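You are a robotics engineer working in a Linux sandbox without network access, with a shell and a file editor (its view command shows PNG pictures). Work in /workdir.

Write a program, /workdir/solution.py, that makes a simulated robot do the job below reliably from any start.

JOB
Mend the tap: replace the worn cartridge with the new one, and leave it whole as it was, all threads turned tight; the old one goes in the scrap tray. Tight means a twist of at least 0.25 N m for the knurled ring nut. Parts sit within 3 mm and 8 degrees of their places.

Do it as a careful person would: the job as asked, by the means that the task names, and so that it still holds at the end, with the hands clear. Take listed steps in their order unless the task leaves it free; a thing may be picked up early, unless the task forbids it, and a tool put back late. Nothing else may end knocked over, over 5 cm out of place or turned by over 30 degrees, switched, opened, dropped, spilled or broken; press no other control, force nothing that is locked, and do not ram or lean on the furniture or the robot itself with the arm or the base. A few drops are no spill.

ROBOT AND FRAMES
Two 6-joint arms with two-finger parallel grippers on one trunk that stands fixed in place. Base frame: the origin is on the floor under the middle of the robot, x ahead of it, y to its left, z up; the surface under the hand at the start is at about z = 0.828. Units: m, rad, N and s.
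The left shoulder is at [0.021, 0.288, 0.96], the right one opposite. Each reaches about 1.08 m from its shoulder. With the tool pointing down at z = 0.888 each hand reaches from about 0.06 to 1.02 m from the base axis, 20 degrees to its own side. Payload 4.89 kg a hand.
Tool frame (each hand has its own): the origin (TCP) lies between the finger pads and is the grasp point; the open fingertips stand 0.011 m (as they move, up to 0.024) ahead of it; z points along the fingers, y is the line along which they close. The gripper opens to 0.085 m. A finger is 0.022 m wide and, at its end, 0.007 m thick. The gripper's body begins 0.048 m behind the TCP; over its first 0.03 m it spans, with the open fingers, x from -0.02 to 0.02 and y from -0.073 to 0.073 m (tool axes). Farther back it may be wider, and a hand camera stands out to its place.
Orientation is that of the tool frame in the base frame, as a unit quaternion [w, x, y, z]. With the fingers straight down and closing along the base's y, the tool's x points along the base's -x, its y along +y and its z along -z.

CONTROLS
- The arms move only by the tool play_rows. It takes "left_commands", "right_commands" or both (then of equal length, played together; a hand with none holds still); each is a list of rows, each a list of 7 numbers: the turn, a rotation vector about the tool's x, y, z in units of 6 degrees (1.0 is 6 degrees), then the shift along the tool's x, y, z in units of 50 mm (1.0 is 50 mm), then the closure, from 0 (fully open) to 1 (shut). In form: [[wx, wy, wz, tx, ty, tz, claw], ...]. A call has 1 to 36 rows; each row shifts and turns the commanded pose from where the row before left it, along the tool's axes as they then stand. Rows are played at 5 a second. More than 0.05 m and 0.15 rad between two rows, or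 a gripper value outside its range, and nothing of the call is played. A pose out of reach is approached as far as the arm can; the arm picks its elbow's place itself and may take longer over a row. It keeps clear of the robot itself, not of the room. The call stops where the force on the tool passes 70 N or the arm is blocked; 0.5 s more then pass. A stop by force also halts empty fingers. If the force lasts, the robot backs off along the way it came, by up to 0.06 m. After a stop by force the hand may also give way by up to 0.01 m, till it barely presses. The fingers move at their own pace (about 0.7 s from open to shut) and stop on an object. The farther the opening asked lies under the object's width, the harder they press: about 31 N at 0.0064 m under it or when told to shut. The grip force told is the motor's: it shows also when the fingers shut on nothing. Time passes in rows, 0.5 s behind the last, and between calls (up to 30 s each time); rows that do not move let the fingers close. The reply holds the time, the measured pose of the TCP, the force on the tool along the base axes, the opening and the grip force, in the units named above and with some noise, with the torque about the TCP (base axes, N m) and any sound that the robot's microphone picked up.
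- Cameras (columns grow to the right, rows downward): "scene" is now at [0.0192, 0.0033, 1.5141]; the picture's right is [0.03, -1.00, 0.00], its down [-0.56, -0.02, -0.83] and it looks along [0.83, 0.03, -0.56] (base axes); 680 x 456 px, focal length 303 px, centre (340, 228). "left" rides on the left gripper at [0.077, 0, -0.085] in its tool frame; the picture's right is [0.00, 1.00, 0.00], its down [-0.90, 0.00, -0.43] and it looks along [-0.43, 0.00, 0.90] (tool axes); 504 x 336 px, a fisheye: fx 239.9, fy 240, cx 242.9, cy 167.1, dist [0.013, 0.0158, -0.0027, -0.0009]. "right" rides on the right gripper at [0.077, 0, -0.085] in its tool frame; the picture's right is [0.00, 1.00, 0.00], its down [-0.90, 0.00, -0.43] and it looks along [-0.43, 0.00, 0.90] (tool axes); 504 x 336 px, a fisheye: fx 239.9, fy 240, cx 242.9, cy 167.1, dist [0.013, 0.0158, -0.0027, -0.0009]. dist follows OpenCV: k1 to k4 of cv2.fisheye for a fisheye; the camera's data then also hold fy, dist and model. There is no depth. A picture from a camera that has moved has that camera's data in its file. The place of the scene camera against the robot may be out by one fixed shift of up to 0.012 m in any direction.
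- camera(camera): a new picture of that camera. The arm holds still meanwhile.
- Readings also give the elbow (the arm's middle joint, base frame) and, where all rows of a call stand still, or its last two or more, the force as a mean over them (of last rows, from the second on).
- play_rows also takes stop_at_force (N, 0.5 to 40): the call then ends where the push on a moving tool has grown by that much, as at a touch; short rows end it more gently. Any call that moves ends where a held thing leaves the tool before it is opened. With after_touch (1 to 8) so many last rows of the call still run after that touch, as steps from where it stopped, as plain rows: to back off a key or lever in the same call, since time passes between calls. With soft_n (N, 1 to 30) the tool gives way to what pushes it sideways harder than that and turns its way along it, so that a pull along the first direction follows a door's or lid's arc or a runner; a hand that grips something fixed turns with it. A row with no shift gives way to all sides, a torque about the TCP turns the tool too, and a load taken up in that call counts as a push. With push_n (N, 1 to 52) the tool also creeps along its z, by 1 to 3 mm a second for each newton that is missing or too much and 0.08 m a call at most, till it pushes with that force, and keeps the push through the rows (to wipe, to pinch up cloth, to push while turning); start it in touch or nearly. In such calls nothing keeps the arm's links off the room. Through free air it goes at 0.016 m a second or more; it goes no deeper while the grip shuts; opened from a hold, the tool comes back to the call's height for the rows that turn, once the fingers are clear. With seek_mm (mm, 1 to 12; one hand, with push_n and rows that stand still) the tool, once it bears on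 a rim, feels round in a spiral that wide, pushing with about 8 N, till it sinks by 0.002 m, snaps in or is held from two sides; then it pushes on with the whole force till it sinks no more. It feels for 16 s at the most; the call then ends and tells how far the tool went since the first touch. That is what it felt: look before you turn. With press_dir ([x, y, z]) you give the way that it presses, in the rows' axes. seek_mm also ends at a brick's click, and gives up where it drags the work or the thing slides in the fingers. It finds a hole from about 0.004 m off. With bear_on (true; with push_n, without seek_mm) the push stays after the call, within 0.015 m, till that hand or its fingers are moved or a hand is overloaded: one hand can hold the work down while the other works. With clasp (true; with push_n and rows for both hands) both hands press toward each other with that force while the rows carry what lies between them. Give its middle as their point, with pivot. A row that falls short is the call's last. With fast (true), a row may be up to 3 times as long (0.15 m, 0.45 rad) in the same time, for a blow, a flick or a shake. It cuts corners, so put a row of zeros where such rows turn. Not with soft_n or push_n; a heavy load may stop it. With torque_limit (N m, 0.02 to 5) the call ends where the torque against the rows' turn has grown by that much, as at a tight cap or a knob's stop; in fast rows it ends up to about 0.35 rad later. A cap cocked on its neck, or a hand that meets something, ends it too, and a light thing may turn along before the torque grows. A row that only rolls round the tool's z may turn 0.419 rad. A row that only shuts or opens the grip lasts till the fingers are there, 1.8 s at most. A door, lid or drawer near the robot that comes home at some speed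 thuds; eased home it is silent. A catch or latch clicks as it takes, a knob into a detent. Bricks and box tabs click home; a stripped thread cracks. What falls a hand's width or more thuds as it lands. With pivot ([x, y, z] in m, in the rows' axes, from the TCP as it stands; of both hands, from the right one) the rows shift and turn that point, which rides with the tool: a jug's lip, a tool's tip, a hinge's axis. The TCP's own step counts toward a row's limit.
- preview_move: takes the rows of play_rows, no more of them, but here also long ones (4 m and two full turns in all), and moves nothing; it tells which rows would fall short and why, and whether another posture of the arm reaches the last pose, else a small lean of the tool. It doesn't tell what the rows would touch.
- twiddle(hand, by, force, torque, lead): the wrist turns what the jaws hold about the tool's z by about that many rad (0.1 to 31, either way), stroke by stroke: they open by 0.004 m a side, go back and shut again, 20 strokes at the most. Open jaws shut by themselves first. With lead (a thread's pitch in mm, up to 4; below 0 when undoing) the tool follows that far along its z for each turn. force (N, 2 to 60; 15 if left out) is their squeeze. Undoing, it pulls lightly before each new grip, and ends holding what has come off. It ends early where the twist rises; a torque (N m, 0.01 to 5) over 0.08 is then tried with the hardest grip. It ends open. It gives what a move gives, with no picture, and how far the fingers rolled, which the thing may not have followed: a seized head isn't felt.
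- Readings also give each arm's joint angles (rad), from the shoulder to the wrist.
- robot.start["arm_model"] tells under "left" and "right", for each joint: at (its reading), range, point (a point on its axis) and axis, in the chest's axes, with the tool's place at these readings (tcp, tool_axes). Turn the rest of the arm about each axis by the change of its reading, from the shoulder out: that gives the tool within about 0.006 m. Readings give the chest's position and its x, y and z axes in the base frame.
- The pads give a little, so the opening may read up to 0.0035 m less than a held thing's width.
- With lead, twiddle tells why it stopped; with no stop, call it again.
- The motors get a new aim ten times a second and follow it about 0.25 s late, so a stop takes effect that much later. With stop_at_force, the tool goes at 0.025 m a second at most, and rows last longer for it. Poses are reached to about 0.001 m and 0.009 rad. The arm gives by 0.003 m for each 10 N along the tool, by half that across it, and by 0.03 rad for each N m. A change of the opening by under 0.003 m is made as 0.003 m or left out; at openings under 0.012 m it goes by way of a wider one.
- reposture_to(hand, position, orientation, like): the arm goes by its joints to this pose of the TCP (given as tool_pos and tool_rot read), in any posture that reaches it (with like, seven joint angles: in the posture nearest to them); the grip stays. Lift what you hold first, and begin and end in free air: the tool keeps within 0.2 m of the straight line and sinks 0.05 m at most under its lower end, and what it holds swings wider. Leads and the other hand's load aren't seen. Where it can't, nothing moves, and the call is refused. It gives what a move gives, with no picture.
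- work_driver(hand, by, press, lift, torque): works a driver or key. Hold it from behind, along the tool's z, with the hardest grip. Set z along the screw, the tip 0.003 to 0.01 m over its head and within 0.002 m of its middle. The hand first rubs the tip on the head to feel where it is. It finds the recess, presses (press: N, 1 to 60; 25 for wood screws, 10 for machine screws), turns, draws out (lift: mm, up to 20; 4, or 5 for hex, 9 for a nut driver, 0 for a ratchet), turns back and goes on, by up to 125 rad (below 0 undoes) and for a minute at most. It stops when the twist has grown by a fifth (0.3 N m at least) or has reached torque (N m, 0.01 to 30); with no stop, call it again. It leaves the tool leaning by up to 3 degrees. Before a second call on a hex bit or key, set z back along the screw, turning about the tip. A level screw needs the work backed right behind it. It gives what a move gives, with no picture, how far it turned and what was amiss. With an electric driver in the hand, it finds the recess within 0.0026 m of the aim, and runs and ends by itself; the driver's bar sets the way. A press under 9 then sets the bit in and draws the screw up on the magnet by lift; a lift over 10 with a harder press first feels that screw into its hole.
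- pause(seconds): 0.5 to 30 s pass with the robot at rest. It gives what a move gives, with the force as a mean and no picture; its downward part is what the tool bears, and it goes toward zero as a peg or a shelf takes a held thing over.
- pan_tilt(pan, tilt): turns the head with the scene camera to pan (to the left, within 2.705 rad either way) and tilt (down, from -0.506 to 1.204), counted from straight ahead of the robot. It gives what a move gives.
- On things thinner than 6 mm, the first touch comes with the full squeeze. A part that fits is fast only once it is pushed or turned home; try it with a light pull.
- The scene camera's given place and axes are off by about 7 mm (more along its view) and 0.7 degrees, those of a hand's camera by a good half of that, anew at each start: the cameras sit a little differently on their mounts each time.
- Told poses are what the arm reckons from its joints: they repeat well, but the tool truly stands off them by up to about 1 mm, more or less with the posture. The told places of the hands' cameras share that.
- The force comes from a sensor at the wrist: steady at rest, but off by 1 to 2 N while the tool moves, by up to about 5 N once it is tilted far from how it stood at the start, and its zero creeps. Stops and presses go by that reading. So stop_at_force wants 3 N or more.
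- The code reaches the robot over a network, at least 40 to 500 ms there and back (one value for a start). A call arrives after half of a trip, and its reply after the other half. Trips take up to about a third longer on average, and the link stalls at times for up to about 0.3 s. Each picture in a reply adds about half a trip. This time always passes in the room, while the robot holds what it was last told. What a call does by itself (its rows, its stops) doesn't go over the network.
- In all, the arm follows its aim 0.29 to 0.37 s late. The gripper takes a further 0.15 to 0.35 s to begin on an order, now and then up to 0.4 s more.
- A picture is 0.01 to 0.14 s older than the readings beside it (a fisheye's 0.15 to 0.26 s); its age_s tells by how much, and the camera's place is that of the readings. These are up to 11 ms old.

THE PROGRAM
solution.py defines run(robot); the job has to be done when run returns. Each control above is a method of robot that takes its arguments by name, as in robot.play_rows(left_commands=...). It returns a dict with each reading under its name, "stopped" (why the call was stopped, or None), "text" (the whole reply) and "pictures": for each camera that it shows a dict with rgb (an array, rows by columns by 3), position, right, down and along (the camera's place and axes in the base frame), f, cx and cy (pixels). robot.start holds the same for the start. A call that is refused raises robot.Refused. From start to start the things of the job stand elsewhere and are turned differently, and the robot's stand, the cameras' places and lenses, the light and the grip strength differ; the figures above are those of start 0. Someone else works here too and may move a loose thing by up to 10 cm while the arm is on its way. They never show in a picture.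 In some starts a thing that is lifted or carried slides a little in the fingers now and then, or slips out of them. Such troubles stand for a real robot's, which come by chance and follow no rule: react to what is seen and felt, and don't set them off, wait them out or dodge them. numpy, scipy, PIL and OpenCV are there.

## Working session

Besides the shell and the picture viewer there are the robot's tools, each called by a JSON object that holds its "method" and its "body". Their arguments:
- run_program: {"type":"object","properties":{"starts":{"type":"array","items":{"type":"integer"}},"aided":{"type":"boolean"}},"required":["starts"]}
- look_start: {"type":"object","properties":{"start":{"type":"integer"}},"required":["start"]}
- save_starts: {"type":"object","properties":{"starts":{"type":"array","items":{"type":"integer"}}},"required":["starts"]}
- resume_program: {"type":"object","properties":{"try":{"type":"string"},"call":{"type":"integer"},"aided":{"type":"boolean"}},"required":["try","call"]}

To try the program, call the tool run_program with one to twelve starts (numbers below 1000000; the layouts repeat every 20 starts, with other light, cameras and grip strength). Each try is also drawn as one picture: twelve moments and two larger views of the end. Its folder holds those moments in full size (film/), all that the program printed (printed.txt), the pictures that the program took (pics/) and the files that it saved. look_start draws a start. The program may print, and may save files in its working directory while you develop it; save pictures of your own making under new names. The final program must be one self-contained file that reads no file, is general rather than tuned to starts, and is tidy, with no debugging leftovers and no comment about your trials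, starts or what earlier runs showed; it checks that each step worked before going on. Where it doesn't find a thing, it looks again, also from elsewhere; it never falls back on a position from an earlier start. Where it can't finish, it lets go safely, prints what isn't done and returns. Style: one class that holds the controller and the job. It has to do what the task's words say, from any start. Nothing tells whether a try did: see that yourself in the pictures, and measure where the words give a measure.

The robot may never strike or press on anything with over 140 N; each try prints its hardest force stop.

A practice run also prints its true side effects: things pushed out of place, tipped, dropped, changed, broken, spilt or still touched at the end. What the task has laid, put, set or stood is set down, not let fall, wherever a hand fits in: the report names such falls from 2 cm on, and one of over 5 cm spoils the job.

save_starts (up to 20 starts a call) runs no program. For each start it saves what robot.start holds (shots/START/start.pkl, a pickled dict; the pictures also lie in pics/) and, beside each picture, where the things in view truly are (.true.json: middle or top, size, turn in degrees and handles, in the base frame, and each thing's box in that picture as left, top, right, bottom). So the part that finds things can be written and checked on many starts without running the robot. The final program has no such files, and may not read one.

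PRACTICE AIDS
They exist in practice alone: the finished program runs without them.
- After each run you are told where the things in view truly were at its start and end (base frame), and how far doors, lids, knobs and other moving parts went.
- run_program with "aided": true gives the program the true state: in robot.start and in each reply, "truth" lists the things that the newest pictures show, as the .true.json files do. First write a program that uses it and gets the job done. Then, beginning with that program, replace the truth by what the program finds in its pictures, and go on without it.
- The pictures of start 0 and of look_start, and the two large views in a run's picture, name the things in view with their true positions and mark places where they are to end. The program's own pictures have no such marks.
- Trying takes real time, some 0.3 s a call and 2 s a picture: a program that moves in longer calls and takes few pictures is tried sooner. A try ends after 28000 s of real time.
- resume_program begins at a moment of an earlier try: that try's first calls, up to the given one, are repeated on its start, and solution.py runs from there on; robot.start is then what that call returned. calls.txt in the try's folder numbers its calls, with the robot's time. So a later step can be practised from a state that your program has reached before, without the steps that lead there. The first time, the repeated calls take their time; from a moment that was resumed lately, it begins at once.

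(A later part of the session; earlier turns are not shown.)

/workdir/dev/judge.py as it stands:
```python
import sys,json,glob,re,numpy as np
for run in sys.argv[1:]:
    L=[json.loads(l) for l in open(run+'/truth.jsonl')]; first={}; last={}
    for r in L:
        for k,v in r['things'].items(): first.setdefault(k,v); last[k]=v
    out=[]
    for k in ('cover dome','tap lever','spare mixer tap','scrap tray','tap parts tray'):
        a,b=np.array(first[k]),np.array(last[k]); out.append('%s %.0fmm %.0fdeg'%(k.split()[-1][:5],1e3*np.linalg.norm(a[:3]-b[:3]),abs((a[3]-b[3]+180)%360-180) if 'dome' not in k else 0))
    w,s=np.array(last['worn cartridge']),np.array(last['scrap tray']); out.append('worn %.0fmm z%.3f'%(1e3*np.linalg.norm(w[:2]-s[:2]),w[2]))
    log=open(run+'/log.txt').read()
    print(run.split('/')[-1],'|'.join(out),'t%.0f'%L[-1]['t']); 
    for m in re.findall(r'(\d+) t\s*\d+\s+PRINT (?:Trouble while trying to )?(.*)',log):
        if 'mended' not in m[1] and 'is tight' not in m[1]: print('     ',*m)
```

```bash
cd /workdir; python dev/judge.py runs/044_* | cut -c1-130; awk '$1>=60 && $1<=80' runs/044_start201/log.txt | cut -c1-150; grep "= inspect\|= measure" runs/044_start201/log.txt | awk '$1>60' | cut -c1-150 | head -24; python dev/events.py runs/044_start201 | cut -c1-170
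```

```text
044_start201 dome 0mm 0deg|lever 361mm 117deg|tap 0mm 0deg|tray 0mm 0deg|tray 0mm 0deg|worn 270mm z0.964 t1898
      67 take off the lever: the lever slipped out of the fingers
      224 take off the lever: the lever is not to be seen
      375 take off the lever: the lever is not to be seen
      400 take off the lever: the left hand cannot reach its aim
      609 take off the lever: the lever did not touch down in its tray
      618 take off the lever: the lever did not touch down in its tray
      625 Not done: take off the lever; take off the dome; take off the ring nut; put the worn cartridge in the scrap tray; put in
044_start203 dome 0mm 0deg|lever 0mm 0deg|tap 1mm 0deg|tray 0mm 0deg|tray 0mm 0deg|worn 1mm z0.868 t796
044_start210 dome 0mm 0deg|lever 0mm 0deg|tap 0mm 0deg|tray 0mm 0deg|tray 0mm 0deg|worn 2mm z0.868 t883
      145 take off the ring nut: the nut slipped out of the fingers
      169 take off the ring nut: the nut does not come free
044_start211 dome 0mm 0deg|lever 0mm 0deg|tap 0mm 1deg|tray 0mm 0deg|tray 0mm 0deg|worn 1mm z0.868 t742
      229 put in the new cartridge: the new cartridge does not go onto its seat
044_start212 dome 0mm 0deg|lever 0mm 1deg|tap 0mm 0deg|tray 0mm 0deg|tray 0mm 0deg|worn 1mm z0.868 t631
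044_start213 dome 0mm 0deg|lever 0mm 0deg|tap 1mm 0deg|tray 0mm 0deg|tray 0mm 0deg|worn 3mm z0.868 t655
044_start214 dome 1mm 0deg|lever 0mm 1deg|tap 1mm 0deg|tray 0mm 0deg|tray 0mm 0deg|worn 1mm z0.868 t778
      89 take off the dome: the dome does not come free
      181 put the worn cartridge in the scrap tray: the worn cartridge slipped out of the fingers
      267 screw the ring nut tight: the nut slipped out of the fingers
044_start215 dome 0mm 0deg|lever 1mm 2deg|tap 0mm 0deg|tray 0mm 0deg|tray 0mm 0deg|worn 1mm z0.868 t810
      182 put the worn cartridge in the scrap tray: the worn cartridge slipped out of the fingers
044_start216 dome 0mm 0deg|lever 1mm 0deg|tap 0mm 0deg|tray 0mm 0deg|tray 0mm 0deg|worn 1mm z0.868 t702
044_start217 dome 0mm 0deg|lever 1mm 0deg|tap 0mm 0deg|tray 0mm 0deg|tray 0mm 0deg|worn 1mm z0.868 t672
044_start218 dome 0mm 0deg|lever 0mm 0deg|tap 0mm 0deg|tray 0mm 0deg|tray 0mm 0deg|worn 1mm z0.868 t711
044_start219 dome 1mm 0deg|lever 0mm 0deg|tap 0mm 0deg|tray 0mm 0deg|tray 0mm 0deg|worn 1mm z0.868 t721
 60 t103   = measure tap True q0.69 err [-1.  -0.4  0.5] yaw 0.6 tilt 0.0/0 cpu1
 61 t104   . l 1 at [ 766.3   69.  1039.3] F [-0.2  0.4 -0.1] Tz 0.0 w57.0  
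 62 t107   . l 1 stop_a=8 at [ 765.8   69.  1006. ] F [0.3 0.5 0.1] Tz 0.02 w57.0  
 64 t111   . l 5 stop_a=20 at [ 765.7   68.4 1018.1] F [ 0.5  0.7 -1.4] Tz 0.01 w41.6  pop
 65 t112   . l 1 stop_a=10 at [ 765.5   69.6 1029.2] F [ 0.6  0.6 -1.3] Tz 0.0 w41.6  
 66 t114   . l 1 stop_a=10 at [ 766.4   68.5 1043.2] F [0.  0.6 1.5] Tz 0.0 w0.0 the held thing left the tool; the  
 66 t114   > note_slip left
 67 t116    !! the lever slipped out of the fingers
 67 t116  PRINT Trouble while trying to take off the lever: the lever slipped out of the fingers
 68 t118  > pick_up left lever
 68 t118   > find left lever
 70 t120     . l 1 at [ 766.2   68.7 1051.7] F [-0.1  0.5 -0.4] Tz 0.01 w84.7  
 71 t124     . l 15 at [ 738.    86.6 1094.3] F [ 0.   0.  -0.4] Tz 0.0 w84.7  
 72 t125     . l 1 stop_a=6 at [ 736.7   86.7 1093.1] F [ 0.2  0.3 -0.9] Tz -0.02 w84.7  
 75 t130     . l 15 at [ 709.9   43.3 1093.4] F [ 0.3  1.6 -1.1] Tz -0.04 w84.7  
 76 t131     . l 1 stop_a=6 at [ 709.8   43.2 1093.5] F [ 0.1  1.5 -1.2] Tz -0.04 w84.7  
 78 t132    = inspect left lever at [735.9  57.1 998. ] q0.24 err [12.2 26.7 99.1] yaw -16.7 tilt 89.8/83 cpu7
 80 t143    . l 8 at [ 688.6  322.3 1093.1] F [0.1 0.5 0. ] Tz 0.01 w84.7  
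 78 t132    = inspect left lever at [735.9  57.1 998. ] q0.24 err [12.2 26.7 99.1] yaw -16.7 tilt 89.8/83 cpu7
 92 t164    = inspect left lever at [753.9 -39.  848. ] q0.23 err [  28.6 -134.5  -89.9] yaw -116.9 tilt 129.9/83 cpu29
103 t214    = inspect left lever at [785.9 -79.  848. ] q0.23 err [   2.5 -199.2 -118.7] yaw 173.5 tilt 97.0/83 cpu31
123 t278    = inspect left lever at [681.9  33.  848. ] q0.21 err [-17.4 -20.5 -79.5] yaw 48.0 tilt 51.9/83 cpu37
138 t339    = inspect left lever at [777.9 -31.  848. ] q0.28 err [ 23.7 -70.8 -95.8] yaw -89.6 tilt 94.4/83 cpu26
158 t397    = inspect left lever at [705.9  17.  848. ] q0.19 err [ -5.4 -12.  -82.6] yaw 17.0 tilt 42.9/83 cpu37
173 t451    = inspect left lever at [721.9  33.  848. ] q0.27 err [-34.4 -28.3 -72.7] yaw 41.3 tilt 142.1/83 cpu24
184 t492    = inspect left lever at [769.9  49.  848. ] q0.23 err [  5.5 -10.5 -84. ] yaw 173.3 tilt 158.0/83 cpu18
208 t556    = inspect left lever at [601.9 129.  848. ] q0.17 err [ -92.7   94.5 -105.3] yaw -163.0 tilt 53.3/83 cpu52
224 t620    = inspect left lever at [689.9  57.  848. ] q0.27 err [  -8.4  -57.2 -105.7] yaw -36.2 tilt 112.4/83 cpu37
235 t669    = inspect left lever at [735.9  57.1 998. ] q0.25 err [26.6 13.6 68.2] yaw -128.4 tilt 161.7/83 cpu8
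249 t704    = inspect left lever at [753.9 -39.  848. ] q0.28 err [-59.2 -40.6 -90.7] yaw 48.5 tilt 122.2/83 cpu28
260 t750    = inspect left lever at [777.9 -87.  848. ] q0.29 err [  -9.4 -203.3 -123.6] yaw 2.7 tilt 161.8/83 cpu30
280 t815    = inspect left lever at [681.9  33.  848. ] q0.22 err [-16.7   8.8 -79.7] yaw -24.6 tilt 51.1/83 cpu35
295 t870    = inspect left lever at [777.9 -31.  848. ] q0.20 err [-16.1 -47.4 -88.3] yaw 153.5 tilt 74.2/83 cpu28
315 t930    = inspect left lever at [705.9  25.  848. ] q0.30 err [-16.5   8.3 -84.1] yaw -54.6 tilt 76.9/83 cpu38
335 t994    = inspect left lever at [729.9  33.  848. ] q0.21 err [-28.5  -3.1 -96.4] yaw 69.5 tilt 160.4/83 cpu32
351 t1052    = inspect left lever at [777.9  49.  848. ] q0.20 err [ -28.9  -60.8 -111. ] yaw 4.2 tilt 86.8/83 cpu32
375 t1132    = inspect left lever at [601.9 129.  848. ] q0.20 err [ -86.9  149.1 -123. ] yaw -30.3 tilt 153.8/83 cpu44
390 t1189    = inspect left lever at [735.9  57.1 998. ] q0.37 err [ 2.5 34.4 37.6] yaw 35.4 tilt 98.0/83 cpu11
413 t1236    = inspect left lever at [735.9  57.1 998. ] q0.45 err [ 2.4 34.3 37.6] yaw 51.1 tilt 102.9/83 cpu11
432 t1282    = inspect left lever at [753.9 -39.  848. ] q0.20 err [-67.  -54.7 -96.1] yaw 152.1 tilt 73.8/83 cpu38
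443 t1332    = inspect left lever at [777.9 -87.  848. ] q0.31 err [  -5.4 -212.8 -121.4] yaw 1.2 tilt 174.7/83 cpu29
463 t1397    = inspect left lever at [681.9  33.  848. ] q0.20 err [  2.2  -5.5 -84.1] yaw 155.3 tilt 123.9/83 cpu35
== runs/044_start201
  t 112-114 tap lever [0.737, 0.056, 1.022, -64.0, 0] -> [0.738, 0.056, 0.969, -71.0, 82] | in L [31.6  0.1  7.3] -90 -> [31.5  1.7 74. ] -97 w 0.0
  t 1808-1810 tap lever [0.738, 0.056, 0.969, -71.0, 83] -> [0.738, 0.057, 0.969, -75.0, 82] | in L [ 8.5 -5.6 47.7] -83 -> [ 8.1 -4.6 48.1] -88 w 0.042
  t 1817-1822 tap lever [0.738, 0.057, 1.003, -75.0, 82] -> [0.698, 0.208, 1.145, 161.0, 116] | in L [ 7.9 -4.5 47.5] -88 -> [ 9.2 -4.8 47.6] -94 w 0.042
  t 1830-1834 tap lever [0.698, 0.208, 1.145, 161.0, 116] -> [0.701, 0.213, 1.143, 163.0, 107] | in L [ 9.1 -4.9 47.3] -94 -> [13.6 -3.9 44.8] -92 w 0.0416
  t 1834-1836 tap lever [0.701, 0.213, 1.143, 163.0, 107] -> [0.702, 0.217, 1.144, 164.0, 101] | in R [  2.5 -35.3  21.6] 132 -> [  1.4 -30.7  24.3] 133 w 0.0458
  t 1848-1853 tap lever [0.695, 0.151, 1.187, 164.0, 101] -> [0.539, 0.262, 1.027, 50.0, 155] | in R [  1.2 -30.9  23.9] 133 -> [ -0.3 -31.8  25.1] 173 w 0.0458
  t 1853-1855 tap lever [0.539, 0.262, 1.027, 50.0, 155] -> [0.54, 0.265, 0.995, 50.0, 158] | in R [ -0.3 -31.8  25.1] 173 -> [  1.7 -32.1  23.9] 173 w 0.0455
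  t 1858-1860 tap lever [0.539, 0.265, 1.028, 50.0, 158] -> [0.614, 0.326, 1.029, 50.0, 169] | in R [  1.  -32.1  24.5] 173 -> [  0.9 -32.1  24.4] 173 w 0.0455
  t 1862-1865 tap lever [0.638, 0.358, 0.927, 50.0, 169] -> [0.644, 0.368, 0.863, 50.0, 175] | in R [  1.1 -32.5  24.1] 173 -> [  3.2 -32.6  22.9] 172 w 0.0416
  t 1865-1866 tap lever [0.644, 0.368, 0.863, 50.0, 175] -> [0.643, 0.368, 0.859, 50.0, 173] | in R [  3.2 -32.6  22.9] 172 -> [  2.9 -33.5  22.1] 172 w 0.0416
  t 1881-1882 tap lever [0.642, 0.367, 0.857, 51.0, 169] -> [0.642, 0.367, 0.857, 51.0, 167] | in R [  3.1 -33.6  22. ] 174 -> [  3.  -33.7  21.4] 174 w 0.0416
  t 1884-1886 tap lever [0.642, 0.367, 0.857, 51.0, 167] -> [0.642, 0.367, 0.857, 54.0, 162] | in R [  3.  -33.8  21.7] 174 -> [  2.4 -34.1  20.6] 177 w 0.0413
  t 1886-1888 tap lever [0.642, 0.367, 0.857, 54.0, 162] -> [0.644, 0.37, 0.85, 52.0, 171] | in R [  2.4 -34.1  20.6] 177 -> [  4.8 -34.   27.1] 175 w 0.0577
   111:pop
```

```bash
cd /workdir && cat src/10_geometry.py src/20_shapes.py src/30_vision.py
```

```text
"""Replace the cartridge of a mixer tap.

Lever, dome and ring nut are taken off and parked, the worn cartridge goes into the scrap tray, the new one is
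put in, and the tap is built up again. Things are found by fitting shape models to the edges and colours in the
pictures. Poses are 4 x 4 matrices in the base frame; units are m, rad and N unless mm is said.
"""
from itertools import product
from types import SimpleNamespace

import cv2
import numpy as np
from scipy.spatial import cKDTree
from scipy.spatial.transform import Rotation

MM = 0.001
TURN = 2 * np.pi
UP = np.array([0.0, 0.0, 1.0])


# ---------------------------------------------------------------------------------------------- poses

def pose(place=(0, 0, 0), turn=(0, 0, 0)):
    """The pose with this place and this rotation vector."""
    result = np.eye(4)
    result[:3, :3] = Rotation.from_rotvec(turn).as_matrix()
    result[:3, 3] = place
    return result


def upright(place, yaw=0.0):
    return pose(place, yaw * UP)


def shifted(start, by):
    return pose(by) @ start


def spun(where, angle):
    """The pose turned about the vertical through its own place."""
    return upright(where[:3, 3], angle) @ shifted(where, -where[:3, 3])


def carry(by, points):
    return points @ by[:3, :3].T + by[:3, 3]


def inverse(of):
    return np.linalg.inv(of)


def rotation_vector(matrix):
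    return Rotation.from_matrix(matrix[:3, :3]).as_rotvec()


def angle_between(a, b):
    return np.linalg.norm(rotation_vector(inverse(a) @ b))


def tilt_of(of):
    return np.arccos(np.clip(of[2, 2], -1, 1))


def yaw_of(of):
    """The turn about the vertical, told by the y axis, which stays level when a tool is pitched."""
    return np.arctan2(-of[0, 1], of[1, 1])


def tool_down(place, yaw=0.0, pitch=0.0):
    """A tool pose with the fingers down; a pitch leans their tips away from the hand camera's side."""
    return upright(place, yaw) @ pose(turn=(0, np.pi - pitch, 0))


def tool_across(place, closing):
    """A tool pose that closes along this direction, with the fingers as far down as that allows."""
    along = unit(closing * closing[2] - UP)
    return pose(place, rotation_vector(np.c_[np.cross(closing, along), closing, along]))


def wrap(angle, period=TURN):
    return (angle + period / 2) % period - period / 2


def first(entry):
    return entry[0]


def unit(vectors):
    return vectors / (np.linalg.norm(vectors, axis=-1, keepdims=True) + 1e-12)


def distance(a, b):
    """The level distance between two poses."""
    return np.linalg.norm(a[:2, 3] - b[:2, 3])


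def lattice(low, high, step):
    """Points that fill a box, at most a step apart."""
    lines = [np.linspace(a, b, int(np.ceil((b - a) / step)) + 1) for a, b in zip(low, high)]
    return np.stack(np.meshgrid(*lines), -1).reshape(-1, 3)


def grid(radius, step):
    """Level shifts, a step apart, that reach the radius on every side."""
    line = step * np.arange(-np.ceil(radius / step), np.ceil(radius / step) + 1)
    return np.array([[x, y, 0] for x in line for y in line])

# ---------------------------------------------------------------------------------------------- shapes

def bevelled(profile, bevel):
    """The profile with its corners rounded, but for those on the axis."""
    points = []
    for before, corner, after in zip(np.roll(profile, 1, 0), profile, np.roll(profile, -1, 0)):
        back, on = bevel * unit(before - corner), bevel * unit(after - corner)
        points += [corner + back, corner + 0.3 * (back + on), corner + on] if bevel and corner[0] else [corner]
    return np.array(points)


def solid(profile, bevel=0.0, core=(0, 0), at=(0, 0), slope=0.0, paint=None):
    """A profile of (radius, height) points in mm, swept round a rectangle of half sizes `core` that lies at `at`.

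    The profile runs anticlockwise. With no core the solid is a turned part; with one it is a rounded block or a
    tray. A slope shears it upward along -x. Its edge samples hold a point, the edge's direction and the normals of
    the two faces that meet there.
    """
    profile, core, centre = bevelled(np.array(profile), bevel) * MM, np.array(core) * MM, np.array([*at, 0]) * MM
    step = TURN / 48
    angles = (np.arange(48) + 0.5) * step
    arc = np.c_[np.cos(angles), np.sin(angles)]
    outline = [np.c_[np.sign(arc) * core, arc]]
    for axis in (0, 1):
        for along in np.arange(MM - core[axis], core[axis], 2 * MM):
            outline += [np.roll([[along, side * core[1 - axis]], [0, side]], axis, 1).reshape(1, 4) for side in (-1, 1)]
    outline = np.vstack(outline)
    foot, out = np.pad(outline[:, :2], ((0, 0), (0, 1))) + centre, np.pad(outline[:, 2:], ((0, 0), (0, 1)))
    round_about = np.cross(UP, out)
    runs = np.roll(profile, -1, 0) - profile
    samples = []
    for k, (radius, height) in enumerate(profile):
        before, after = unit(runs[k - 1]), unit(runs[k])
        face = after[1] * out - after[0] * UP
        if radius > 0:
            samples.append(np.stack([foot + radius * out + height * UP, round_about,
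                                     before[1] * out - before[0] * UP, face], 1))
        length = np.linalg.norm(runs[k])
        for along in np.arange(MM / 2, length, 1.5 * MM) if 2 * radius + runs[k][0] > 0 and after[1] else []:
            r, z = profile[k] + along * after
            lean = after[1] * round_about * step / 2
            samples.append(np.stack([foot + r * out + z * UP, after[0] * out + after[1] * UP,
                                     face - lean, face + lean], 1)[:48])

    samples = np.concatenate(samples)
    samples[:, :2, 2] -= slope * samples[:, :2, 0]
    samples[:, 2:, 0] += slope * samples[:, 2:, 2]

    cell = MM / 4
    bottom = profile[:, 1].min() - 2 * cell
    cells = np.round((profile - [0, bottom]) / cell).astype(np.int32)
    section = cv2.fillPoly(np.zeros(cells.max(0)[::-1] + 3, np.uint8), [cells], 1)

    def contains(points):
        beyond = np.maximum(np.abs(points[..., :2] - centre[:2]) - core, 0)
        row = np.clip((points[..., 2] + slope * points[..., 0] - bottom) / cell + 0.5, 0, len(section) - 1)
        column = np.minimum(np.hypot(beyond[..., 0], beyond[..., 1]) / cell + 0.5, section.shape[1] - 1)
        return section[row.astype(int), column.astype(int)] > 0

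    low, high = samples[:, 0].min(0), samples[:, 0].max(0)
    cloud = np.random.default_rng(0).uniform(low, high, (600, 3))
    return SimpleNamespace(samples=samples, contains=contains, low=low, high=high, paint=paint,
                           cloud=cloud[contains(cloud)][:40])


def drum(radius, bottom, top, **options):
    return solid([(0, bottom), (radius, bottom), (radius, top), (0, top)], **options)


def block(x, y, z, corner=0.5, **options):
    """A block over these ranges in mm, with its upright edges rounded."""
    return drum(corner, *z, core=(np.ptp(x) / 2 - corner, np.ptp(y) / 2 - corner), at=(np.mean(x), np.mean(y)),
                **options)


def tray(size, height, corner, draft, paint):
    return [solid([(0, 0), (corner - draft, 0), (corner, height), (corner - 1, height), (corner - 4, 4), (0, 4)],
                  core=np.array(size) / 2 - corner, paint=paint)]


def cartridge(body, neck, stem):
    return [drum(17.5, 3, 37.3, bevel=0.4, paint=body), drum(11.8, 37.3, 52.2, bevel=0.5, paint=neck),
            block((-4, 4), (-4, 4), (52.6, 72.3), paint=stem),
            block((-20.5, -17), (-2.4, 2.4), (29.3, 37.3))]


# Each shape stands on z = 0 with its axis along z. The spout, the lever's handle and the lug point along -x.
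SHAPES = {
    "tap": [block((-97.4, 46), (-80.2, 80.2), (0, 9.8), paint="grey"),
            block((-40.2, 40.2), (-40.2, 40.2), (10, 27.4), corner=3.8, paint="black"),
            *[drum(3.9, 27.4, 32.3, at=(x, y)) for x in (-31.3, 31.3) for y in (-31.3, 31.3)],
            drum(31.4, 28, 34.3), drum(28.1, 34, 120.6, bevel=1.2),
            block((-104.6, -20), (-15.9, 15.9), (83, 98.5), corner=4, bevel=1.5)],
    "socket": [solid([(18, 0), (21.2, 0), (21.2, 15.2), (18, 15.2)], paint="brass")],
    "lever": [drum(20.2, 0, 29.5, bevel=2.6),
              block((-85.4, -18), (-8.8, 8.8), (18.5, 24.4), corner=2, bevel=1, slope=0.114),
              drum(2, 28.7, 29.1, at=(-8.2, -4)), drum(2, 28.7, 29.1, at=(-8.2, 4))],
    "dome": [solid([(26, 0.5), (28.5, 0.5), (28.5, 21.5), (27.4, 25.1), (25.3, 28.6), (22.6, 30.9), (18, 31.8),
                    (13.6, 31.8), (13.6, 22), (26, 20)])],
    "nut": [solid([(22, -0.5), (24.6, -0.5), (24.6, 16.5), (12.2, 16.5), (12.2, 12), (22, 12)], bevel=1.2,
                  paint="brass")],
    "new cartridge": cartridge("blue", "grey", "brass"),
    "worn cartridge": cartridge(None, "brass", "green"),
    "parts tray": tray((200, 260), 11.5, 13, 0.3, "grey"),
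    "scrap tray": tray((118.5, 138.8), 29.6, 11, 2, "red"),
}
HULLS = {name: np.vstack([part.samples[::5, 0] for part in shape]) for name, shape in SHAPES.items()}

# Hue (degrees), its tolerance and the least saturation of each paint.
HUES = {"red": (349, 21, 0.45), "brass": (42, 11, 0.35), "green": (72, 35, 0.25), "blue": (226, 20, 0.45)}


def grounded(name, turned, place):
    """The pose in which a thing that is turned like this rests on a floor, with its middle over the place."""
    points = carry(turned, HULLS[name])
    return shifted(turned, place - np.r_[(points.min(0) + points.max(0))[:2] / 2, points[:, 2].min()])


def middle_of(name, where):
    points = carry(where, HULLS[name])
    return (points.min(0) + points.max(0)) / 2


def postures(name, floor, on_axis):
    """Poses that cover the ways in which a part can be turned at a point of a floor or of the tap's axis."""
    leans = [(0, roll) for roll in range(-7 if name == "lever" else 0, 6 if "cartridge" in name else 9)]
    if name == "lever":     # either end may be propped up on something
        leans += product((-0.35, 0.35), range(-6, 9, 2))
    turns = [pose(turn=Rotation.from_euler("ZYX", (yaw * TURN / 24, pitch, roll * np.pi / 8)).as_rotvec())
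             for yaw in range(24) for pitch, roll in leans if name not in ("nut", "dome") or yaw == 0 or 0 < roll < 8]
    return [shifted(turned, floor) if on_axis and tilt_of(turned) < 0.5 else grounded(name, turned, floor)
            for turned in turns]

# ---------------------------------------------------------------------------------------------- vision

def finger_reach(opening):
    """How far the fingertips stand ahead of the TCP at this opening."""
    return np.interp(opening, [0.0, 0.024, 0.049, 0.056, 0.07, 0.085], [0.0243, 0.024, 0.0215, 0.0205, 0.0168, 0.011])


def gripper(opening):
    """The room that the fingers and their links take up, as a shape in the tool frame."""
    def contains(points):
        behind = finger_reach(opening) - points[..., 2]
        side = np.abs(points[..., 1]) - opening / 2
        links = np.maximum(behind - 0.03, 0)
        return ((behind > -0.0007) & (np.abs(points[..., 0]) < 0.012 + np.minimum(links, 0.008))
                & (side > -0.0007) & (side < 0.009 + 2 * links))
    return [SimpleNamespace(contains=contains, low=np.array([-0.02, -0.1, -0.08]), high=np.array([0.02, 0.1, 0.025]))]


def make_view(picture, mount, blockers=()):
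    """A picture with its lens and its pose, corrected by how the camera sits on its mount."""
    told = pose(picture["position"])
    told[:3, :3] = Rotation.from_matrix(np.c_[picture["right"], picture["down"], picture["along"]]).as_matrix()
    rgb = np.asarray(picture["rgb"], np.float32)
    return SimpleNamespace(told=told, pose=told @ mount, image=cv2.GaussianBlur(rgb, (0, 0), 0.7), maps={},
                           focal=np.array([picture["f"], picture.get("fy", picture["f"])]),
                           centre=np.array([picture["cx"], picture["cy"]]), dist=picture.get("dist"),
                           blockers=list(blockers))


def project(view, points):
    seen = (points - view.pose[:3, 3]) @ view.pose[:3, :3]
    if view.dist is None:
        scale = 1 / np.maximum(seen[..., 2], MM)
    else:
        off_axis = np.hypot(seen[..., 0], seen[..., 1]) + 1e-9
        angle = np.arctan2(off_axis, seen[..., 2])
        scale = angle * np.polyval([*view.dist[3::-1], 1], angle ** 2) / off_axis
    return view.centre + view.focal * seen[..., :2] * scale[..., None]


def read(image, pixels):
    """The image's values at a table of pixel positions; zero outside it."""
    return cv2.remap(image, pixels.astype(np.float32), None, cv2.INTER_LINEAR)


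def feature_map(view, kind, blur):
    """Per pixel, how well it matches a paint, or (for "edge") the doubled angle of the edge that runs there."""
    if (kind, blur) not in view.maps:
        if blur:
            gain = 1 + blur / 3 if kind == "edge" else 1
            result = gain * cv2.GaussianBlur(feature_map(view, kind, 0), (0, 0), blur)
        elif kind == "edge":
            gx, gy = (cv2.Sobel(view.image, cv2.CV_32F, *order, scale=1 / 8) for order in ((1, 0), (0, 1)))
            xx, yy, xy = (gx * gx).sum(2), (gy * gy).sum(2), (gx * gy).sum(2)
            result = np.dstack([xx - yy, 2 * xy]) / (xx + yy + 50)[..., None]
        else:
            hue, saturation, value = cv2.split(cv2.cvtColor(view.image / 255, cv2.COLOR_RGB2HSV))
            if kind == "grey":
                margin = np.minimum((0.33 - saturation) / 0.1, (value - 0.1) / 0.08)
            elif kind == "black":
                margin = (0.25 - value) / 0.1
            else:
                middle, tolerance, least = HUES[kind]
                margin = np.minimum((tolerance - np.abs(wrap(hue - middle, 360))) / 5, (saturation - least) / 0.15)
                margin = np.minimum(margin, (value - 0.08) / 0.05)
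            result = np.clip(margin + 0.5, 0, 1)
        view.maps[kind, blur] = result.astype(np.float32)
    return view.maps[kind, blur]


def changes(view, earlier, known):
    """Per pixel, how much has changed round it since an earlier view from the same place, but for the known hulls."""
    now, near = view.image * np.median(earlier.image / (view.image + 1), (0, 1)), np.ones((5, 5), np.uint8)
    difference = np.maximum(now - cv2.dilate(earlier.image, near), cv2.erode(earlier.image, near) - now).max(2)
    changed = np.clip(difference / 12 - 0.5, 0, 1).astype(np.float32)
    for hull in known:
        border = cv2.convexHull(np.clip(project(view, hull), -999, 1999).astype(np.int32))
        cv2.fillConvexPoly(changed, border, 0)
        cv2.polylines(changed, [border], True, 0, 7)
    return cv2.GaussianBlur(changed, (0, 0), 8)


def unhidden(view, points, bodies):
    """Which points have none of the (shape, pose) bodies between them and the camera."""
    clear = np.ones(len(points), bool)
    for shape, where in bodies:
        start = carry(inverse(where), points)
        ray = unit(carry(inverse(where), view.pose[:3, 3]) - start) + 1e-9
        for part in shape:
            walls = (np.array([part.low, part.high])[:, None] - start) / ray
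            enter, leave = np.maximum(walls.min(0).max(1), 1.2 * MM), walls.max(0).min(1)
            test = clear & (enter < leave)
            if test.any():
                way = np.linspace(enter[test], leave[test], 16)[..., None]
                clear[test] = ~part.contains(start[test] + way * ray[test]).any(0)
    return clear


def in_sight(view, points):
    """Which points lie in the picture with none of the view's blockers before them."""
    pixels = project(view, points)
    framed = np.all((pixels > 4) & (pixels < np.array(view.image.shape[1::-1]) - 5), 1)
    return framed & unhidden(view, points, view.blockers)


def outline(view, bodies, spacing=3):
    """The visible edges of (shape, pose) bodies: points `spacing` pixels apart, directions, and the share in sight."""
    found = []
    for shape, where in bodies:
        samples = np.concatenate([part.samples for part in shape])
        facing = np.einsum("nkc,nc->nk", samples[:, 2:], carry(inverse(where), view.pose[:3, 3]) - samples[:, 0]) > 0
        crease = np.einsum("nc,nc->n", samples[:, 2], samples[:, 3]) < 0.75
        samples = samples[(facing[:, 0] != facing[:, 1]) | (crease & facing[:, 0])] @ where[:3, :3].T
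        samples[:, 0] += where[:3, 3]
        found.append(samples)
    found = np.concatenate(found)
    lifted = found[:, 0] + 0.4 * MM * unit(found[:, 2] + found[:, 3])
    kept = np.flatnonzero(unhidden(view, lifted, bodies))
    kept = kept[np.unique(np.floor(project(view, found[kept, 0]) / spacing) @ [1, 1000], return_index=True)[1]]
    seen = kept[in_sight(view, lifted[kept])]
    return found[seen, 0], found[seen, 1], len(seen) / max(len(kept), 1)


def painted(view, bodies):
    """For each painted solid of the bodies: its paint and points that the view should show in that paint."""
    result = []
    for shape, where in bodies:
        for part in shape:
            if part.paint:
                others = [([other for other in its if other is not part], at) for its, at in bodies]
                points = carry(where, part.cloud)
                points = points[in_sight(view, points) & unhidden(view, points, others)]
                if len(points) >= 6:
                    result.append((part.paint, points[:20]))
    return result


def edge_normals(view, points, directions):
    along = unit(project(view, points + 1e-4 * directions) - project(view, points))
    return np.stack([-along[..., 1], along[..., 0]], -1)


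def match(view, bodies, shifts=np.zeros((1, 3)), blur=0, spacing=3, balanced=False):
    """How well the bodies agree with the picture, from 0 to about 1, at each of these shifts from their poses.

    In a balanced match the edges of all directions count alike, so that one long line cannot pass for a thing.
    """
    points, directions, share = outline(view, bodies, spacing)
    if len(points) * spacing < 40:
        return np.zeros(len(shifts))
    nx, ny = edge_normals(view, points, directions).T
    doubled = np.c_[nx * nx - ny * ny, 2 * nx * ny]
    weights = 1 / np.sum(np.maximum(doubled @ doubled.T, 0) ** 2, 1) if balanced else None
    field = read(feature_map(view, "edge", blur), project(view, points + shifts[:, None]))
    score = np.average(np.einsum("snk,nk->sn", field, doubled), 1, weights) * min(2 * share, 1)
    paints = [read(feature_map(view, paint, blur / 2), project(view, spots + shifts[:, None])).mean(1)
              for paint, spots in painted(view, bodies)]
    return score * (0.4 + 0.6 * np.mean(paints, 0)) if paints else score


def edge_offsets(view, pixels, normals, reach):
    """How far along each normal the picture's likeliest edge lies, and a weight that tells how clear it is."""
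    steps = np.arange(-reach - 1.5, reach + 1.6, 0.5)
    line = pixels[:, None] + steps[:, None] * normals[:, None]
    profile = sum(read(view.image, line + side * normals[:, None, ::-1] * [1, -1]) for side in (-1, 0, 1)) / 3
    slope = np.linalg.norm(profile[:, 2:] - profile[:, :-2], axis=2)
    low, mid, high, steps = slope[:, :-2], slope[:, 1:-1], slope[:, 2:], steps[2:-2]
    clearness = (mid >= low) * (mid > high) * mid ** 2 / (mid ** 2 + 100)
    best = np.argmax(clearness * np.exp(-(steps / reach) ** 2), 1)
    low, mid, high, clearness = (table[np.arange(len(best)), best] for table in (low, mid, high, clearness))
    return steps[best] + 0.25 * (high - low) / np.maximum(2 * mid - low - high, 1e-6) * (clearness > 0), clearness


def fit(views, groups, mount_freedom=0.0, reaches=(4, 3, 2, 2, 1.5, 1.5)):
    """Move each group's pose, and the camera's mount if that is free, till the edges lie on those in the views.

    A group has bodies (shape, pose within the group), a pose, and a freedom: the matrix whose columns are the
    shifts and turns (base axes) that the pose may take, each as long as it is uncertain.
    """
    count = 6 * len(groups) + 6
    total = np.zeros(count)
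    mount_freedom = np.eye(6) * mount_freedom
    for reach in reaches:
        tables, offsets, weights = [], [], []
        for view in views:
            for k, group in enumerate(groups):
                points, directions, _ = outline(view, placed(group))
                if len(points) == 0:
                    continue
                pixels, normals = project(view, points), edge_normals(view, points, directions)
                slope = np.stack([np.sum((project(view, points + 1e-5 * axis) - pixels) * normals, 1) / 1e-5
                                  for axis in np.eye(3)], 1)
                table = np.zeros((len(points), count))
                table[:, 6 * k:6 * k + 6] = np.c_[slope, np.cross(points - group.pose[:3, 3], slope)] @ group.freedom
                table[:, -6:] = -np.c_[slope @ view.pose[:3, :3],
                                       np.cross(points - view.pose[:3, 3], slope) @ view.pose[:3, :3]] @ mount_freedom
                offset, weight = edge_offsets(view, pixels, normals, reach)
                tables.append(table), offsets.append(offset), weights.append(weight)
        if not tables:
            return
        table, offset, weight = np.vstack(tables), np.concatenate(offsets), np.concatenate(weights)
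        step = np.zeros(count)
        for _ in range(5):
            trusted = table.T * weight / (1 + ((offset - table @ step) / (0.35 * reach)) ** 2)
            step = np.linalg.solve(trusted @ table + np.eye(count), trusted @ offset - total)
        total += step
        for group, part in zip(groups, step.reshape(-1, 6)):
            change = group.freedom @ part
            group.pose = pose(group.pose[:3, 3] + change[:3], change[3:]) @ shifted(group.pose, -group.pose[:3, 3])
        change = mount_freedom @ step[-6:]
        for view in views:
            view.pose = view.pose @ pose(change[:3], change[3:])


def placed(group):
    return [(shape, group.pose @ within) for shape, within in group.bodies]


def make_group(bodies, where, freedom):
    return SimpleNamespace(bodies=bodies, pose=where, freedom=np.eye(6) * freedom)


def search(view, bodies, guess, span, radius, freedom):
    """The best match of the bodies within a yaw span and a level radius of the guessed pose, and its pose."""
    size = max(np.linalg.norm(carry(within, part.samples[:, 0])[:, :2], axis=1).max()
               for shape, within in bodies for part in shape)
    pixel = np.linalg.norm(guess[:3, 3] - view.pose[:3, 3]) / view.focal[0]
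    step = min(np.clip(size / 7, 2 * pixel, 5 * pixel), max(radius / 2, 2 * pixel))
    turn, tile = 1.3 * step / size, 120 * pixel
    tiles = [shift for shift in grid(max(radius - tile / 2, 0), tile) if np.linalg.norm(shift) < radius + tile / 2]
    trials = [shifted(spun(guess, angle), shift) for shift in tiles
              for angle in turn * np.arange(-round(span / turn), round(span / turn) + 1)]
    shifts, unblocked = grid(min(radius, tile / 2), step), SimpleNamespace(**vars(view) | {"blockers": []})
    for keep in (10, 5, 2):
        scored = []
        for where in trials:
            scores = match(unblocked if shifts.max() > 0.03 else view, placed(make_group(bodies, where, 0)),
                           shifts, round(step / pixel) * 0.6, 4)
            scores[np.linalg.norm(where[:3, 3] + shifts - guess[:3, 3], axis=1) > radius + 2 * step] = -1
            scored.append((scores.max(), shifted(where, shifts[scores.argmax()])))
        best = [where for _, where in sorted(scored, key=first, reverse=True)[:keep]]
        if step < 2.5 * pixel and keep < 10:
            break
        step, turn = max(step / 2, pixel), turn / 2
        shifts = grid(2 * step, step)
        trials = [spun(where, angle) for where in best for angle in ((-turn, 0, turn) if span else (0,))]
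    groups = [make_group(bodies, where, freedom) for where in best[:2]]
    for group in groups:
        fit([view], [group])
    return max(((match(view, placed(group))[0], group.pose) for group in groups), key=first)


def locate(views, shape, trials, shifts):
    """The best matches in all views of a shape that is free to lie anyhow near the trial poses, with their poses."""
    def matches(where, **options):
        return np.sort([match(view, [(shape, where)], **options) for view in views], 0)

    scored = []
    for where in trials:
        scores = matches(where, shifts=shifts, blur=4, spacing=6).mean(0)
        scored.append((scores.max(), shifted(where, shifts[scores.argmax()])))
    results = []
    for _, where in sorted(scored, key=first, reverse=True)[:10]:
        group = make_group([(shape, np.eye(4))], where, [0.005] * 3 + [0.1] * 3)
        fit(views, [group], reaches=(8, 6, 5, 4, 3, 2, 2, 1.5))
        scores = matches(group.pose, balanced=True)
        results.append((np.minimum(scores, scores[-2] + 0.1).mean(), group.pose))   # one view alone counts for little
    return results
```

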